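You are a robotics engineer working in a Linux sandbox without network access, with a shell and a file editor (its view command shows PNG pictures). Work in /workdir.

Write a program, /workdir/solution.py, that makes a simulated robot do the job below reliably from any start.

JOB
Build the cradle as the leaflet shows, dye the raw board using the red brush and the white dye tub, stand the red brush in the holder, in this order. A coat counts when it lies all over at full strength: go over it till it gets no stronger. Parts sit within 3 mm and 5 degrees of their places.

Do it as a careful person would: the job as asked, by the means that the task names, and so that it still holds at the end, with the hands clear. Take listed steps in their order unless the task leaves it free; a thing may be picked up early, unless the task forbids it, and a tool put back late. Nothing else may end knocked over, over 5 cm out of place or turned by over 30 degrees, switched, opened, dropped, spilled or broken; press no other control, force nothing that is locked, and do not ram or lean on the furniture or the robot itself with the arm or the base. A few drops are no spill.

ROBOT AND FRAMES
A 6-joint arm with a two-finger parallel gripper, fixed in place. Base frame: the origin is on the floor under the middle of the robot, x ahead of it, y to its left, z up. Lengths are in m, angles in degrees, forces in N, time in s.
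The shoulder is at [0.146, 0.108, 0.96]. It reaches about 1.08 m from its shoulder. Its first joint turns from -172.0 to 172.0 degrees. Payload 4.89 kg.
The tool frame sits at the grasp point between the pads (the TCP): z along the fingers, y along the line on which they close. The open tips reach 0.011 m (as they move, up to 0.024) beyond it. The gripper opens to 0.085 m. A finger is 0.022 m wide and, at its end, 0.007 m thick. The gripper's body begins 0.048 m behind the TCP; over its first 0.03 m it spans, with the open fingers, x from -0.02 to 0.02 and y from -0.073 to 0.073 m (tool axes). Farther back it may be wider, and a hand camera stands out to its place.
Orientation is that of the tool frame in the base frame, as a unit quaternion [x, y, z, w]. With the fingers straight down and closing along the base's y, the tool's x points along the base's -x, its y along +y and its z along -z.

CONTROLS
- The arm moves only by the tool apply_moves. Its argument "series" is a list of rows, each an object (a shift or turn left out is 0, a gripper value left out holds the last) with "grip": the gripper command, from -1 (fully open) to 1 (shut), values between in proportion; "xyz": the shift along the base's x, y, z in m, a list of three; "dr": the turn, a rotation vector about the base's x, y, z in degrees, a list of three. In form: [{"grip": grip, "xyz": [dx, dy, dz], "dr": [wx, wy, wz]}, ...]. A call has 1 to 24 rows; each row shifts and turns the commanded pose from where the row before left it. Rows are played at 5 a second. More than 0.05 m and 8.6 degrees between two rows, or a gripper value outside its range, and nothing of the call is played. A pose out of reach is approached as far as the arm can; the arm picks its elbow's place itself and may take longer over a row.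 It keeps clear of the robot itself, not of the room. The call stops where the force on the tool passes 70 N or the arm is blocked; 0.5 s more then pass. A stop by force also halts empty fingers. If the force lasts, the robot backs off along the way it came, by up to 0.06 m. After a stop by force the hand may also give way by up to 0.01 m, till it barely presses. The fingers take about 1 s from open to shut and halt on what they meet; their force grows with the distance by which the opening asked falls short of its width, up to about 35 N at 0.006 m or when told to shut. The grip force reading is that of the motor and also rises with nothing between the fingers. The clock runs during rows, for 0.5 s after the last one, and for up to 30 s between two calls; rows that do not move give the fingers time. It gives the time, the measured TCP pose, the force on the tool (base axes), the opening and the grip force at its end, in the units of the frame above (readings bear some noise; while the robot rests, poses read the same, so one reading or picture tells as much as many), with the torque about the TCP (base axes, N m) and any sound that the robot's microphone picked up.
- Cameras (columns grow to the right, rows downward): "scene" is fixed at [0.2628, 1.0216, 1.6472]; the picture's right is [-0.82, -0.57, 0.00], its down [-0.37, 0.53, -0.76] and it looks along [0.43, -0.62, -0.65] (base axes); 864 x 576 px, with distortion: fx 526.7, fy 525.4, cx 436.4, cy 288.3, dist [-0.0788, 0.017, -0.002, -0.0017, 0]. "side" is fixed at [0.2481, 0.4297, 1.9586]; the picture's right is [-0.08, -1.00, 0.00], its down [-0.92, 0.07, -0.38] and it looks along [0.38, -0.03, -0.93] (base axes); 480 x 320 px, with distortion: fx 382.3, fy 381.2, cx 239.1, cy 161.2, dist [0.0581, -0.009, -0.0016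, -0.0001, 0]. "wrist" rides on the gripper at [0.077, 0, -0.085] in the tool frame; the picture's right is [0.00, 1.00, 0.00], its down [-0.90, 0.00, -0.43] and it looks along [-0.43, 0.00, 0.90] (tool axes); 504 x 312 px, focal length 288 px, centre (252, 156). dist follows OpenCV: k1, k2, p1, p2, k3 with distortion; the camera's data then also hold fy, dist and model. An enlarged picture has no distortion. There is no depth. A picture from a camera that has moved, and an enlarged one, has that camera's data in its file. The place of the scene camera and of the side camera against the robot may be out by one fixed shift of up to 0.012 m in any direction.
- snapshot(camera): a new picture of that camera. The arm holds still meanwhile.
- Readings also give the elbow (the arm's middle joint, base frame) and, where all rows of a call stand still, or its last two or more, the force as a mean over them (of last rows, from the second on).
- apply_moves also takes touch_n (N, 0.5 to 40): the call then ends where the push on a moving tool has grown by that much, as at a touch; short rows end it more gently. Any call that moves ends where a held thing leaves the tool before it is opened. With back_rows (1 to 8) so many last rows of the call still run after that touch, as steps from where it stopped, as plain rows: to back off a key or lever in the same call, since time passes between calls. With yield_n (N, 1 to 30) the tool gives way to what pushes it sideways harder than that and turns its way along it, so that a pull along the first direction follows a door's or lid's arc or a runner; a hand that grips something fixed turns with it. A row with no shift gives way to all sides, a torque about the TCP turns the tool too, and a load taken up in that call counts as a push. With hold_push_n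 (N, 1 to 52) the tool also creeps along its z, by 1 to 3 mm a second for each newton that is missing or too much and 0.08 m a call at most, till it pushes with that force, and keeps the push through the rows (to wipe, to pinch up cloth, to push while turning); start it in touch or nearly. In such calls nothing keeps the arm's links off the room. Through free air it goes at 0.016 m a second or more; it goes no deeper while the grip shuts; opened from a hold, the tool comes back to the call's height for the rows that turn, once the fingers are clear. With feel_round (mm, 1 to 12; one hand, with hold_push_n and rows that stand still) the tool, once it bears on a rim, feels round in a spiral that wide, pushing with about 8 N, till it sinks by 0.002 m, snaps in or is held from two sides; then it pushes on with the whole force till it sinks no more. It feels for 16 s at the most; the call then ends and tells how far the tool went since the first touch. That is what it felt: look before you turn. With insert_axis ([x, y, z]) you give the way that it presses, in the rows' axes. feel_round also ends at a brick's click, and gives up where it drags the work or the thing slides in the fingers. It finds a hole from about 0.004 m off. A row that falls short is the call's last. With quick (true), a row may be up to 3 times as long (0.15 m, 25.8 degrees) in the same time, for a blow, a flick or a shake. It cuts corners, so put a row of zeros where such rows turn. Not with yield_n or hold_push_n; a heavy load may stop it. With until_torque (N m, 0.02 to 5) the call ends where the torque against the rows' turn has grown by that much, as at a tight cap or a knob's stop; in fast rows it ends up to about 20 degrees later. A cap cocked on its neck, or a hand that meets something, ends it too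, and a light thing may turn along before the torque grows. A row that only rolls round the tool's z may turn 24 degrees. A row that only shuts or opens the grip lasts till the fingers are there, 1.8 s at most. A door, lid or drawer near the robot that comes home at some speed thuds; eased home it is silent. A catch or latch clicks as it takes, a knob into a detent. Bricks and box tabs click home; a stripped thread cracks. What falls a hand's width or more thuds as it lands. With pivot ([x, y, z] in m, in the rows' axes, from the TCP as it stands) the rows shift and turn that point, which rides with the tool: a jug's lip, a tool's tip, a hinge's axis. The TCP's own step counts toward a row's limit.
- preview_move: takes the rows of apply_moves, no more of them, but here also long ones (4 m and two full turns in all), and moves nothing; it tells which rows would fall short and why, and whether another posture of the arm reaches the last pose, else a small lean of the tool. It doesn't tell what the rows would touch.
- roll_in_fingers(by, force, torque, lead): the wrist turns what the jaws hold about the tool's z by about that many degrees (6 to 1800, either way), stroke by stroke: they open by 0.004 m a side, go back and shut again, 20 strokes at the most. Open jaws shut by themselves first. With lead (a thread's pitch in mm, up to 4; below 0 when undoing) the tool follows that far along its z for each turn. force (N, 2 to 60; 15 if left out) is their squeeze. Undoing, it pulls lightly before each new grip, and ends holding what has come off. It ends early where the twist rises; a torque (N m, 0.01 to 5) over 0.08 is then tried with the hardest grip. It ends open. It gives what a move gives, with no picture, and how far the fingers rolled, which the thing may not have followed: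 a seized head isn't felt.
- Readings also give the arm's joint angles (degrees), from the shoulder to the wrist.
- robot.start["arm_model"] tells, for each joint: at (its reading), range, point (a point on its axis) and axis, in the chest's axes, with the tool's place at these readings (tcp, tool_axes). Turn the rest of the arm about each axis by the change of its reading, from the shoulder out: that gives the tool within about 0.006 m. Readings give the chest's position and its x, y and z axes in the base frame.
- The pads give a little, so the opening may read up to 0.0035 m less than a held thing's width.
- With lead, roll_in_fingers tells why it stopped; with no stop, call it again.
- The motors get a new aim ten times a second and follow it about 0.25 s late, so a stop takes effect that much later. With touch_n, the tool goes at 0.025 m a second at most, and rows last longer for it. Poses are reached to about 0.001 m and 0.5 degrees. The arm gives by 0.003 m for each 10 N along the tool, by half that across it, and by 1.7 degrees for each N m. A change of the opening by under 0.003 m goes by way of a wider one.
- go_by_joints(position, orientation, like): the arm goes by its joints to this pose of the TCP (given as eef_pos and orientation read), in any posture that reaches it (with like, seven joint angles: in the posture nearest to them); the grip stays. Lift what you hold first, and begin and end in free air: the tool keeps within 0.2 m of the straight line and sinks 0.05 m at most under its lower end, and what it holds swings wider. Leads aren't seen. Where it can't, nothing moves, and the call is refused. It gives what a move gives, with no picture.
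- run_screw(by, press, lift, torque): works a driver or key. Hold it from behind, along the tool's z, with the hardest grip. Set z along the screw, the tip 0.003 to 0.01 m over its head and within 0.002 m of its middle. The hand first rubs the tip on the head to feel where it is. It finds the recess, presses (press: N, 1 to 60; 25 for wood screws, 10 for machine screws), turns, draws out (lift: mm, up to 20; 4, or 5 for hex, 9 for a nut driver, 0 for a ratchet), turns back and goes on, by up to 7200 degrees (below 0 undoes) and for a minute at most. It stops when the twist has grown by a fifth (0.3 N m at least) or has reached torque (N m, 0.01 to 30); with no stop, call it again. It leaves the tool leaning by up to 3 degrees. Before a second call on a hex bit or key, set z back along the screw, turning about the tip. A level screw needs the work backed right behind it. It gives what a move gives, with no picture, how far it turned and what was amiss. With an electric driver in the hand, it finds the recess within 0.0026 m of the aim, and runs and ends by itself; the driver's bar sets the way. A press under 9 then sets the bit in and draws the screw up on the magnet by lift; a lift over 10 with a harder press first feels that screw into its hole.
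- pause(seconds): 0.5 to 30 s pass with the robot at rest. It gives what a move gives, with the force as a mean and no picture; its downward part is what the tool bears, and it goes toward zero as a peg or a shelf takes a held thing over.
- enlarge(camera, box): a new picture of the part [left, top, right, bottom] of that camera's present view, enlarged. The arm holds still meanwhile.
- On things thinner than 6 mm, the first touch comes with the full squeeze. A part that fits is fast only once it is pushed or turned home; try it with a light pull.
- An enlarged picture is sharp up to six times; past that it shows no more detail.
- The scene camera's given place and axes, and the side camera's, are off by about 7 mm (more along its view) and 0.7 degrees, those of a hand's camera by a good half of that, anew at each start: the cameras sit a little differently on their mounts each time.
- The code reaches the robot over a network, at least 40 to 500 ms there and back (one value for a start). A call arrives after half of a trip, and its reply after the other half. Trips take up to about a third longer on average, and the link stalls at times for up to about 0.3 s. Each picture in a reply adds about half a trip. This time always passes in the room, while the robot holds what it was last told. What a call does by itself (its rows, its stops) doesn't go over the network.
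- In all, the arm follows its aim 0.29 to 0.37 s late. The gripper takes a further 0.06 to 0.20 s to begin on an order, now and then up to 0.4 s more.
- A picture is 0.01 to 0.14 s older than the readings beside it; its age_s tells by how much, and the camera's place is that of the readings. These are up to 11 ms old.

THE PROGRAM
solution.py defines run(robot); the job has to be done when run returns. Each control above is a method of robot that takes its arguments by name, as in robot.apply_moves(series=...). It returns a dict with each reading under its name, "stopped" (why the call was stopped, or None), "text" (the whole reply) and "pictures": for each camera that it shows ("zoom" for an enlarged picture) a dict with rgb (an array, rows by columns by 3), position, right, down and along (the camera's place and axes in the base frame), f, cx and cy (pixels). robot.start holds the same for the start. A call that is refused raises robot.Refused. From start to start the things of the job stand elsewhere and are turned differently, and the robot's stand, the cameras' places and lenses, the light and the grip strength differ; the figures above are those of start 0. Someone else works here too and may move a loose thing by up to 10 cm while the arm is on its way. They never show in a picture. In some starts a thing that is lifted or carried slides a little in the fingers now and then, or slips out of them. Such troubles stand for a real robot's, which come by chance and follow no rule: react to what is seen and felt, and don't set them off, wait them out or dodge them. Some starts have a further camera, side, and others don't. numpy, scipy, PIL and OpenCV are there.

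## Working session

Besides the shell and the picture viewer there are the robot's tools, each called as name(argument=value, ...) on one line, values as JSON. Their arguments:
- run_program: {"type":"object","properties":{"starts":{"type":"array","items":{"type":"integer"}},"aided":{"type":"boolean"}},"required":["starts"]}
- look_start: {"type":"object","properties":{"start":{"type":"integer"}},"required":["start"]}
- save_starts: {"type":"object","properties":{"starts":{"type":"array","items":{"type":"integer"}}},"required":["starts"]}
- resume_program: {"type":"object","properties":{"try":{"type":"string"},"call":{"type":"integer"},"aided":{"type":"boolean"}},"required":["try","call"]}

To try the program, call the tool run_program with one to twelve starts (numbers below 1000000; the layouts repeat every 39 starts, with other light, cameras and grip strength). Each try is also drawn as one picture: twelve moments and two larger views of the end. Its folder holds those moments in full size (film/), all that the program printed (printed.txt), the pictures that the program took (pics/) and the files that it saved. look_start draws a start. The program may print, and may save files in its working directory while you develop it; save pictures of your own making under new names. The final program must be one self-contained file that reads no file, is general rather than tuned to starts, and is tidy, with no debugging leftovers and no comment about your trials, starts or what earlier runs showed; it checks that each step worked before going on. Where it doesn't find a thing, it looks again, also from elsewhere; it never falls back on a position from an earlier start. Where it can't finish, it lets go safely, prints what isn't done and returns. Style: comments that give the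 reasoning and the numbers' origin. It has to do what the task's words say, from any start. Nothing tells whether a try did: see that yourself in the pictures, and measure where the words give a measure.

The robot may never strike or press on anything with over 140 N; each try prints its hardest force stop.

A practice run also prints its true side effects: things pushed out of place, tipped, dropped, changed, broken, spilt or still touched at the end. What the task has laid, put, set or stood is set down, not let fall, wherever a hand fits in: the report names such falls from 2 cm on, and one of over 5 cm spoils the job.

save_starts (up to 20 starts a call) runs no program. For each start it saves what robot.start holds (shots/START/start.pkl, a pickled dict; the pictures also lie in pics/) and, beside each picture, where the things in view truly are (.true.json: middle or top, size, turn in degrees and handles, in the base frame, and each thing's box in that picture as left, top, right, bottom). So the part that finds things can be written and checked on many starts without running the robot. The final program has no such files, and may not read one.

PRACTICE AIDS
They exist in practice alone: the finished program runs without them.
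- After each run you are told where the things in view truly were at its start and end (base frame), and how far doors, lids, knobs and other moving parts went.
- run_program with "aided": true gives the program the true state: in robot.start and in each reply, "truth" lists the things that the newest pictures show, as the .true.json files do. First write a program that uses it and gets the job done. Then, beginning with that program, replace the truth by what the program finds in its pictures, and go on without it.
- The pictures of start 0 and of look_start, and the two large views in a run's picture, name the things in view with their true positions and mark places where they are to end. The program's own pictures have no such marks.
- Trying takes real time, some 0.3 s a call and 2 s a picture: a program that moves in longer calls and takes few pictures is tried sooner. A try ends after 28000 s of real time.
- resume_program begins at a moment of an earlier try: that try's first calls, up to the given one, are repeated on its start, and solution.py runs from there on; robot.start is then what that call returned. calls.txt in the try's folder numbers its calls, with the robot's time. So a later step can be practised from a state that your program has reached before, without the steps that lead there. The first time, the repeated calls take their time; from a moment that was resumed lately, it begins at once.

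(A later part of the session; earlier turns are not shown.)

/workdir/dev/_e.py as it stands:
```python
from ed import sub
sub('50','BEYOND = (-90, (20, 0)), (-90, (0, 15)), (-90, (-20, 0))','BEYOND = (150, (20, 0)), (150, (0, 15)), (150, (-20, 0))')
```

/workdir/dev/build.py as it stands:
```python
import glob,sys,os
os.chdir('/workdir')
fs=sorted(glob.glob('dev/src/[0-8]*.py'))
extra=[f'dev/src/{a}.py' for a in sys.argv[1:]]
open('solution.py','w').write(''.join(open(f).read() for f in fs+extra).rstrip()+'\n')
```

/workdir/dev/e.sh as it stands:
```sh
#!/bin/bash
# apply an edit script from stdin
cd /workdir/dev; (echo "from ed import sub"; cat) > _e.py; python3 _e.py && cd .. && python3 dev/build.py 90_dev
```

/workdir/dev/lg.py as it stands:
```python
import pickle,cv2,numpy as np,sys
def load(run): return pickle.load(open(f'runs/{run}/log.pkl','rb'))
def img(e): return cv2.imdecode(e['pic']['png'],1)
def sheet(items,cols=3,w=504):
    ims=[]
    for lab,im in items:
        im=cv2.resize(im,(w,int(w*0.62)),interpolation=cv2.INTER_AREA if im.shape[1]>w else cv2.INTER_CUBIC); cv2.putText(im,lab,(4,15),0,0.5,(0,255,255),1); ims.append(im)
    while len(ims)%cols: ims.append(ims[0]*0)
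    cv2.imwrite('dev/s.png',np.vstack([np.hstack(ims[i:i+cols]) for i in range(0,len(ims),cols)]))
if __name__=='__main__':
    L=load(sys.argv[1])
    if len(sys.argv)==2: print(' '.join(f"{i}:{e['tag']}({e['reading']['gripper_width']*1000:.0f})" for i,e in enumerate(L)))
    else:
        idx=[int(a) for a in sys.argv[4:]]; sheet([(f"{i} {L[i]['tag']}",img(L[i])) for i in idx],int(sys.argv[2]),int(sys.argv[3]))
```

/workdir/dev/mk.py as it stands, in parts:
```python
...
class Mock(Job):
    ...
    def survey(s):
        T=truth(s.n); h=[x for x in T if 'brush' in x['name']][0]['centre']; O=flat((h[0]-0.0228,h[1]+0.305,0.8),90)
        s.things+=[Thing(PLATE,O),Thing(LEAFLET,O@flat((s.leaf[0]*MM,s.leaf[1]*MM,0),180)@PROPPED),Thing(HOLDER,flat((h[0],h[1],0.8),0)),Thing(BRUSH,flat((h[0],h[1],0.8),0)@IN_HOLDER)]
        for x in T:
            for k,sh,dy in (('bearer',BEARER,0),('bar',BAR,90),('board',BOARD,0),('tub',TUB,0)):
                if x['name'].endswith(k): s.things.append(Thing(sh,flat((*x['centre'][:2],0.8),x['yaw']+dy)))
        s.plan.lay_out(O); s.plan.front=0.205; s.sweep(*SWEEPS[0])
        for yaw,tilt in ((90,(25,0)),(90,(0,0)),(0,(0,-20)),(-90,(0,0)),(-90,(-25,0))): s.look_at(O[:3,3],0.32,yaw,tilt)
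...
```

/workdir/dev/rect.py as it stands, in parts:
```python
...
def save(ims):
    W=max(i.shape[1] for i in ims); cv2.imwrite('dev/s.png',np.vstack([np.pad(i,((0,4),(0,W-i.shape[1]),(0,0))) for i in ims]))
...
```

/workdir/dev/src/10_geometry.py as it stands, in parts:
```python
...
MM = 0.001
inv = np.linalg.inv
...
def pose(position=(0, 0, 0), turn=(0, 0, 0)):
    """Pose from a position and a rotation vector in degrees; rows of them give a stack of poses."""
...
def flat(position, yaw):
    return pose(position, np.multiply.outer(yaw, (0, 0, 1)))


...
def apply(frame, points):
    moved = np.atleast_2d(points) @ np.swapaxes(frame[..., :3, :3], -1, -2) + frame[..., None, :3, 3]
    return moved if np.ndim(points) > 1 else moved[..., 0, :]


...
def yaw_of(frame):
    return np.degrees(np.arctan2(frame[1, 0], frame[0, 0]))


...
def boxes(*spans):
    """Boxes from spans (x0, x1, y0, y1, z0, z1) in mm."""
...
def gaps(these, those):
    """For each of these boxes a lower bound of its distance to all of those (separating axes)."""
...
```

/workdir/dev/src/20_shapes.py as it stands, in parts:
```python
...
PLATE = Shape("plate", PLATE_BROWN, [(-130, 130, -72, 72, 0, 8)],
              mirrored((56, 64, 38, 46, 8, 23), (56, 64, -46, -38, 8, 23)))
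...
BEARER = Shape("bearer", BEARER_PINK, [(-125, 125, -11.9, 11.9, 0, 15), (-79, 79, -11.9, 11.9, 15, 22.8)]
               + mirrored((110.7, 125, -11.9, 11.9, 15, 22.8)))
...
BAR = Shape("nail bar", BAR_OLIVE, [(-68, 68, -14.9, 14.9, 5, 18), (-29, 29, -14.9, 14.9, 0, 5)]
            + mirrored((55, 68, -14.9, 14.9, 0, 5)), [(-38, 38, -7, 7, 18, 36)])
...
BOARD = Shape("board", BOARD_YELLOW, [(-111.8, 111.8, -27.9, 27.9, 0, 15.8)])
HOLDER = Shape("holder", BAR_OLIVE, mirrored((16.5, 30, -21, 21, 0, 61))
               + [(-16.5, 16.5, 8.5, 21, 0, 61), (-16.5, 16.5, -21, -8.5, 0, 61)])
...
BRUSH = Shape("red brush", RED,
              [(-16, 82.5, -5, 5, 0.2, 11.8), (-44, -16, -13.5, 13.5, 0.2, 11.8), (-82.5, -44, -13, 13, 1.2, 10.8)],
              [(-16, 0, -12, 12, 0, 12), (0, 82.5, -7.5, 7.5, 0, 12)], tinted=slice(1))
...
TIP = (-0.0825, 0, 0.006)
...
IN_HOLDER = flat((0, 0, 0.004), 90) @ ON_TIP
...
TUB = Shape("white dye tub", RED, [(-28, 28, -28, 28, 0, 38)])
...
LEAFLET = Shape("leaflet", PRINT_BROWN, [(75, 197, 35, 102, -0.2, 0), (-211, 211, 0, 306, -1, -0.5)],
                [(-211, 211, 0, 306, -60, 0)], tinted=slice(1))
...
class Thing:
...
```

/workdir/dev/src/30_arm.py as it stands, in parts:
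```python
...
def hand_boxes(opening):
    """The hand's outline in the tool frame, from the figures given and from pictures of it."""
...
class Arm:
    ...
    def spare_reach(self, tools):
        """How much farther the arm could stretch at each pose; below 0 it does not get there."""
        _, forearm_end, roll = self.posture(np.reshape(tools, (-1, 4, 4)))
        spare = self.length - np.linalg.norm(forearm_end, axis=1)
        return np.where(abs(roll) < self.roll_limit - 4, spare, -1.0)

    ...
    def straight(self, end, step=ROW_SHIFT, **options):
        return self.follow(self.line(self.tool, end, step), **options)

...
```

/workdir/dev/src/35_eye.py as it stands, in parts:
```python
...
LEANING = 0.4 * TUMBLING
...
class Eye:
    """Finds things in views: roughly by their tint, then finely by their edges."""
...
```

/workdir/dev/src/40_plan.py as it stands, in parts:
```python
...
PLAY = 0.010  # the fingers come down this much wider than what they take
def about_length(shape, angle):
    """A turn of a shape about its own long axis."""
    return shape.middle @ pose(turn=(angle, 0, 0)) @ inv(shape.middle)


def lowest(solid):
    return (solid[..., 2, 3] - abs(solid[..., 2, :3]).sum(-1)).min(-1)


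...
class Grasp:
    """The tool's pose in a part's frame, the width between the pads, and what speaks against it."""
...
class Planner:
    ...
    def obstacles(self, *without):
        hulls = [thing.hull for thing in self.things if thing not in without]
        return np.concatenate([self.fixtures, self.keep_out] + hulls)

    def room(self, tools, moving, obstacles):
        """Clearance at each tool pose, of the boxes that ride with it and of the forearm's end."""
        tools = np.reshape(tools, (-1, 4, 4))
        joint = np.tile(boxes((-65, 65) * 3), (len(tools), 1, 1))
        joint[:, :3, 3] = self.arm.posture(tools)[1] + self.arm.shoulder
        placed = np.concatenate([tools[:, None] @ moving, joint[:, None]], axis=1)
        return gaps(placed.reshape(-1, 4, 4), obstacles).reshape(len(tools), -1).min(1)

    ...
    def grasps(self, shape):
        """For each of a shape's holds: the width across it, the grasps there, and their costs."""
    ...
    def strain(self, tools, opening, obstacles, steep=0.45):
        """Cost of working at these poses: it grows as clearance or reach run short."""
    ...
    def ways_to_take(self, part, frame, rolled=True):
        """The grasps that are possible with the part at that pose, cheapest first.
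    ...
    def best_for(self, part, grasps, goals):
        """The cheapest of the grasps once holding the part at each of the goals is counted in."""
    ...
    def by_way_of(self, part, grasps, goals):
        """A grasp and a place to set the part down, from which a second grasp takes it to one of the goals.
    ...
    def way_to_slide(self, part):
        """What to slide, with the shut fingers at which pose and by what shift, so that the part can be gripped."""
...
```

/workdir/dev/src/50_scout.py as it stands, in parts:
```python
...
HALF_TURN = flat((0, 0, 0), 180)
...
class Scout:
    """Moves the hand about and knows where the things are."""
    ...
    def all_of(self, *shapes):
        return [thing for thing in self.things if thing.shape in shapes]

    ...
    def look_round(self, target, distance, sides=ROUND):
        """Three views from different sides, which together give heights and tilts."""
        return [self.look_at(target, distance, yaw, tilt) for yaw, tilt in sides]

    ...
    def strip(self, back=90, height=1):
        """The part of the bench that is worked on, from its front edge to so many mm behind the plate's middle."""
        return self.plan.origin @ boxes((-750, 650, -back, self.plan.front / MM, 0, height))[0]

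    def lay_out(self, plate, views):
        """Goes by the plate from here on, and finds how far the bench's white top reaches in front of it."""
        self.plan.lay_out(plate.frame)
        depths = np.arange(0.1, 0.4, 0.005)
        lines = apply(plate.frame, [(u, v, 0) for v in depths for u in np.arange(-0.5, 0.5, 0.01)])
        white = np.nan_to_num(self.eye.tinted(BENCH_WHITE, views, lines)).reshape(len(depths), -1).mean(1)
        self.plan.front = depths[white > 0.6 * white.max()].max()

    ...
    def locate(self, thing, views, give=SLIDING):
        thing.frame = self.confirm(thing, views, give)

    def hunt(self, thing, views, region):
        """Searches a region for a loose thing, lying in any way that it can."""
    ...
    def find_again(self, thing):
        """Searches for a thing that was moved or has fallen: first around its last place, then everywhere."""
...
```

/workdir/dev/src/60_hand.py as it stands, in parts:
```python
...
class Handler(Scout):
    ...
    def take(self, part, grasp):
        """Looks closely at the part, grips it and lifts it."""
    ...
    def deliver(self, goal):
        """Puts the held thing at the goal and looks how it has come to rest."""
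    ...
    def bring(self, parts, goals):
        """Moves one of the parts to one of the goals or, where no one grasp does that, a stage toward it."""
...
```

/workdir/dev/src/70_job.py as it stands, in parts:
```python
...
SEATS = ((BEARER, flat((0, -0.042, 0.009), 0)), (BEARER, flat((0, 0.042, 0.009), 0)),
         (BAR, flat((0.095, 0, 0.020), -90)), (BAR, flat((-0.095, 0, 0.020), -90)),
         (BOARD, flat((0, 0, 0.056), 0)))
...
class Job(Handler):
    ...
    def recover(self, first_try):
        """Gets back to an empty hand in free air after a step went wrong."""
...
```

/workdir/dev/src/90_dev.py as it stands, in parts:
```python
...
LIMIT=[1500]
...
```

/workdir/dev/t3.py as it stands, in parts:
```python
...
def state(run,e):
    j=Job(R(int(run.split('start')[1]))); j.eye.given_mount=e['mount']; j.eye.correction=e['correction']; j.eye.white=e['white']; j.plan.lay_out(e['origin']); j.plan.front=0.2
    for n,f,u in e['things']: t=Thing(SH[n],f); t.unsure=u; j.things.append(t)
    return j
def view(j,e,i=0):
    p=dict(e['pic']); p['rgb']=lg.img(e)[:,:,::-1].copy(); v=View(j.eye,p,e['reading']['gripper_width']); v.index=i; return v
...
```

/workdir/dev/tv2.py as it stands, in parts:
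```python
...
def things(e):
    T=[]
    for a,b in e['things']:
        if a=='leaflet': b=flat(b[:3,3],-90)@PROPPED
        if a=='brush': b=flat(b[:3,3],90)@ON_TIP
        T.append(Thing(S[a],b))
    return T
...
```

```bash
cd /workdir; sed -n 398,430p runs/028_start61/calls.txt | cut -c1-100; cat > dev/res.py <<'EOF'
# writes dev/src/99_state.py: the state at a picture of a log, to resume from the call before that picture
import sys,pickle,base64; sys.path[:0]=['dev']
import lg
run,i=sys.argv[1],int(sys.argv[2]); e=lg.load(run)[i]; st=pickle.load(open(f"shots/0/start.pkl",'rb'))
S=dict(things=[(n,f.tolist(),u) for n,f,u in e['things']],held=e['held'] and (e['held'][0],e['held'][1].tolist()),**{k:e[k].tolist() for k in('correction','white','mount','origin')})
open('dev/src/99_state.py','w').write(f'''

_S={S!r}
_SH={{s.name:s for s in (PLATE,LEAFLET,HOLDER,BRUSH,TUB,BOARD,BEARER,BAR)}}
def _eye_init(self,robot,arm):
    self.robot,self.arm=robot,arm; self.given_mount=np.array(_S['mount']); self.correction=np.array(_S['correction']); self.white=np.array(_S['white'],np.float32); self.random=np.random.default_rng(0)
Eye.__init__=_eye_init
def _survey(self):
    self.plan.lay_out(np.array(_S['origin'])); self.plan.front=0.2; LIMIT[0]=self.arm.reading['clock']+700
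    for n,f,u in _S['things']:
        t=Thing(_SH[n],np.array(f)); t.unsure=u; self.things.append(t)
    self.coated={'coated' in sys.argv}
Scout.survey=_survey
''')
print([l for l in open(f'runs/{run}/calls.txt') if 'snapshot' in l][i])
EOF
python3 dev/res.py 028_start61 66 coated
dev/e.sh <<'EOF'
sub('40','''        if shape is BRUSH:  # on its handle or, to get it out of a corner, on its ferrule
            places = [((0.016, 0.012), np.array([25, 35, 45, 55, 68]) * MM), ((0.027, 0.012), [-0.03])]''','''        if shape is BRUSH:  # on its handle or, to get it out of a corner, on its ferrule or the bristles' root
            places = [((0.016, 0.012), np.array([25, 35, 45, 55, 68]) * MM),
                      ((0.027, 0.012), np.array([-30, -40, -50, -60]) * MM)]''')
EOF
python3 dev/t12.py "[('028_start61',66)]"
```

```text
398 791.6 s apply_moves
399 791.6 s snapshot
400 793.1 s apply_moves
401 794.4 s apply_moves
402 795.6 s apply_moves
403 796.9 s apply_moves
404 798.1 s apply_moves
405 799.4 s apply_moves
406 800.6 s apply_moves
407 801.9 s apply_moves
408 803.1 s apply_moves
409 805.6 s apply_moves
410 807.2 s apply_moves
411 810.1 s apply_moves
412 812.6 s apply_moves
413 814.2 s apply_moves
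414 817.1 s apply_moves
415 819.5 s apply_moves
416 821.2 s apply_moves
417 824.0 s apply_moves
418 826.5 s apply_moves
419 828.1 s apply_moves
420 831.0 s apply_moves
421 832.6 s apply_moves
422 836.6 s apply_moves
423 838.2 s pause
424 839.4 s apply_moves
425 840.7 s apply_moves
426 842.3 s apply_moves
427 846.0 s apply_moves
428 846.1 s snapshot
429 850.4 s apply_moves
430 850.5 s snapshot
428 846.1 s snapshot

028_start61 66 1.37 err [ 0.4 -1.1  1. ] tilt 89/90 up [0.01 0.1  0.99] 10s
   ways 18 c8.7 w16 roll15 at [59.  0. 33.] z [ 0.    0.27 -0.96] | direct none 4s
   staged 11.1 [-500.    0.    0.]
   staged c11.1 w16 roll15 at [59.  0. 33.] z [ 0.    0.27 -0.96] (array([-500.,    0.,    0.]), array([0., 0., 1.]), 180) 5s
```

```bash
cd /workdir; cat > dev/t22.py <<'EOF'
import sys; sys.path[:0]=['.','dev']
from t3 import *
run,i='028_start61',66
L=lg.load(run); j=state(run,L[i]); V=[view(j,L[k],k) for k in(i,i+1,i+2)]
b=j.all_of(BRUSH)[0]
try: f=np.load('dev/f61.npy')
except Exception:
    sc,f=j.hunt(b,V,pose((0.92,-0.22,0.83))@boxes((-100,100,-100,100,-30,130))[0]); np.save('dev/f61.npy',f)
b.frame,b.unsure=f,False; O=j.plan.origin
print('brush',(apply(inv(O)@f,[TIP,(0.0825,0,.006)])*1000).round(), 'tub',(apply(inv(O),j.all_of(TUB)[0].place)*1000).round(),'holder',(apply(inv(O),j.all_of(HOLDER)[0].place)*1000).round())
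W=j.plan.ways_to_take(b,f)
for g in W[:20]: print(round(g.cost,1),g.width,g.roll,(g.frame[:3,3]*1000).round(),(f@g.frame)[:3,2].round(2), round((lowest(f@about_length(BRUSH,g.roll)@g.frame@hand_boxes(g.width))-0.8)*1000,1))
obst=j.plan.obstacles(b)
for roll in (0,15,-15,30,-30):
  for w,frames,costs in j.plan.grasps(BRUSH):
    tools=f@about_length(BRUSH,roll)@frames; ok=(tools[:,2,2]<-0.45)&(lowest(tools[:,None]@hand_boxes(w+PLAY))>0.8015)&(lowest(tools[:,None]@hand_boxes(w+PLAY))<0.805)
    if ok.any():
        r=j.plan.room(tools[ok],hand_boxes(w+PLAY),obst[1:]); k=r.argmax(); print(roll,w,ok.sum(),(r.max()*1000).round(1),(frames[ok][k][:3,3]*1000).round(),tools[ok][k][:3,2].round(2),j.arm.spare_reach(tools[ok][k]).round(3))
EOF
python3 dev/t22.py
```

```text
brush [[-332.  -35.    7.]
 [-486.  -94.    9.]] tub [-416.   -7.    0.] holder [-305.  -23.    0.]
8.7 0.016 15 [59.  0. 33.] [ 0.01  0.27 -0.96] 2.8
8.7 0.016 15 [59.  0. 33.] [ 0.01  0.27 -0.96] 2.8
8.8 0.016 15 [57.  0. 32.] [ 0.04  0.19 -0.98] 2.9
8.8 0.016 15 [57.  0. 32.] [ 0.04  0.19 -0.98] 2.9
8.8 0.016 15 [56.  0. 32.] [ 0.08  0.11 -0.99] 2.9
8.8 0.016 15 [56.  0. 32.] [ 0.08  0.11 -0.99] 2.9
9.1 0.016 15 [50.  0. 33.] [-0.02  0.35 -0.94] 2.7
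9.1 0.016 15 [50.  0. 33.] [-0.02  0.35 -0.94] 2.7
9.2 0.016 15 [49.  0. 33.] [ 0.01  0.27 -0.96] 2.7
9.2 0.016 15 [49.  0. 33.] [ 0.01  0.27 -0.96] 2.7
9.5 0.016 15 [55.  0. 31.] [ 0.11  0.03 -0.99] 2.6
9.5 0.016 15 [55.  0. 31.] [ 0.11  0.03 -0.99] 2.6
9.7 0.016 15 [60.  0. 33.] [-0.02  0.35 -0.94] 2.8
9.7 0.016 15 [60.  0. 33.] [-0.02  0.35 -0.94] 2.8
9.9 0.016 15 [64.  0. 33.] [ 0.2  -0.21 -0.96] 2.8
9.9 0.016 15 [64.  0. 33.] [ 0.2  -0.21 -0.96] 2.8
10.2 0.016 15 [66.  0. 32.] [ 0.17 -0.13 -0.98] 2.8
10.2 0.016 15 [66.  0. 32.] [ 0.17 -0.13 -0.98] 2.8
0 0.016 228 4.1 [42.  0. 29.] [-0.08  0.49 -0.87] [-0.057]
0 0.027 86 -8.2 [-30.   0.  26.] [ 0.11  0.03 -0.99] [0.076]
15 0.016 10 0.0 [69.  0. 32.] [ 0.31  0.2  -0.93] [0.054]
-15 0.016 224 0.3 [37.  0. 28.] [-0.2   0.1  -0.98] [-0.05]
-15 0.027 183 -1.2 [-64.   0.  32.] [-0.04 -0.3  -0.95] [0.067]
```

```bash
cd /workdir; python3 dev/build.py 90_dev 99_state; python3 -c "import solution"
```

```text
(no output)
```

resume_program(try="028_start61", call=426, aided=true)

```text
start 61: the program ran to its end; ended at 978 s after 70 calls; force stops 0; side effects: none; picture: runs/029_start61/film.png
truly, at the start (base frame, m): notched bearer middle [0.701, 0.499, 0.812], turned -91.0 degrees; short nail bar middle [0.707, -0.064, 0.818], turned -174.0 degrees; notched bearer middle [0.757, 0.479, 0.812], turned -87.0 degrees; short nail bar middle [0.824, -0.004, 0.818], turned 38.0 degrees; raw board middle [0.709, 0.172, 0.808], turned -85.0 degrees; red brush middle [0.878, -0.115, 0.886], turned -90.0 degrees; white dye tub middle [0.862, -0.226, 0.828], turned -156.0 degrees; holder top [0.878, -0.115, 0.804], turned -90.0 degrees
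truly, at the end (base frame, m): notched bearer middle [0.897, 0.19, 0.821], turned -90.0 degrees; short nail bar middle [0.855, 0.285, 0.838], turned -90.0 degrees; notched bearer middle [0.813, 0.19, 0.821], turned -90.0 degrees; short nail bar middle [0.855, 0.094, 0.838], turned -90.0 degrees; raw board middle [0.855, 0.189, 0.864], turned -90.0 degrees; red brush middle [0.879, -0.115, 0.886], turned -90.0 degrees; white dye tub middle [0.862, -0.226, 0.828], turned -156.0 degrees; holder top [0.878, -0.115, 0.804], turned -90.0 degrees
find_again red brush [ 0.858 -0.162  0.964] # 0
   found q0.64 [ 0.859 -0.233  0.882] red brush err [ 0.3 -1.2 -4. ]
take red brush t=853.7 cost 0.0 roll 0 w 0.012 at [50. -1.  6.] z [ 0.26  0.   -0.97]
   sight #3/1 q0.77 red brush err [ 0.3 -1.3 -4. ]
   sight #4/1 q0.69 red brush err [ 2.2 -0.9 -4. ]
   hold #5 q0.79 moved [ 4.6 -1.9 -1.1] [ 0.  -0.1  2. ] red brush err [ 0.  -1.   0.8] tilt 2/0
   hold #6 q0.80 moved [-1.1  0.6  0.1] [-0.   0.2 -0.7] red brush err [ 0.8 -0.6  0.1] tilt 1/2
   pressed left 0.2 off [-0.4 -0.2] F [ 0.88 -0.2   4.12]
   seat True left 0.2 F [ 0.88 -0.2   4.12]
   sight #9/3 q0.68 red brush err [ 0.6 -0.7 -1.1]
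   sight #11/2 q0.87 board err [-0.2 -0.2 -0.2] yaw 0.2
Done: cradle built, board dyed, brush in its holder.
cpu 25 clock 978.1 pictures 12
```

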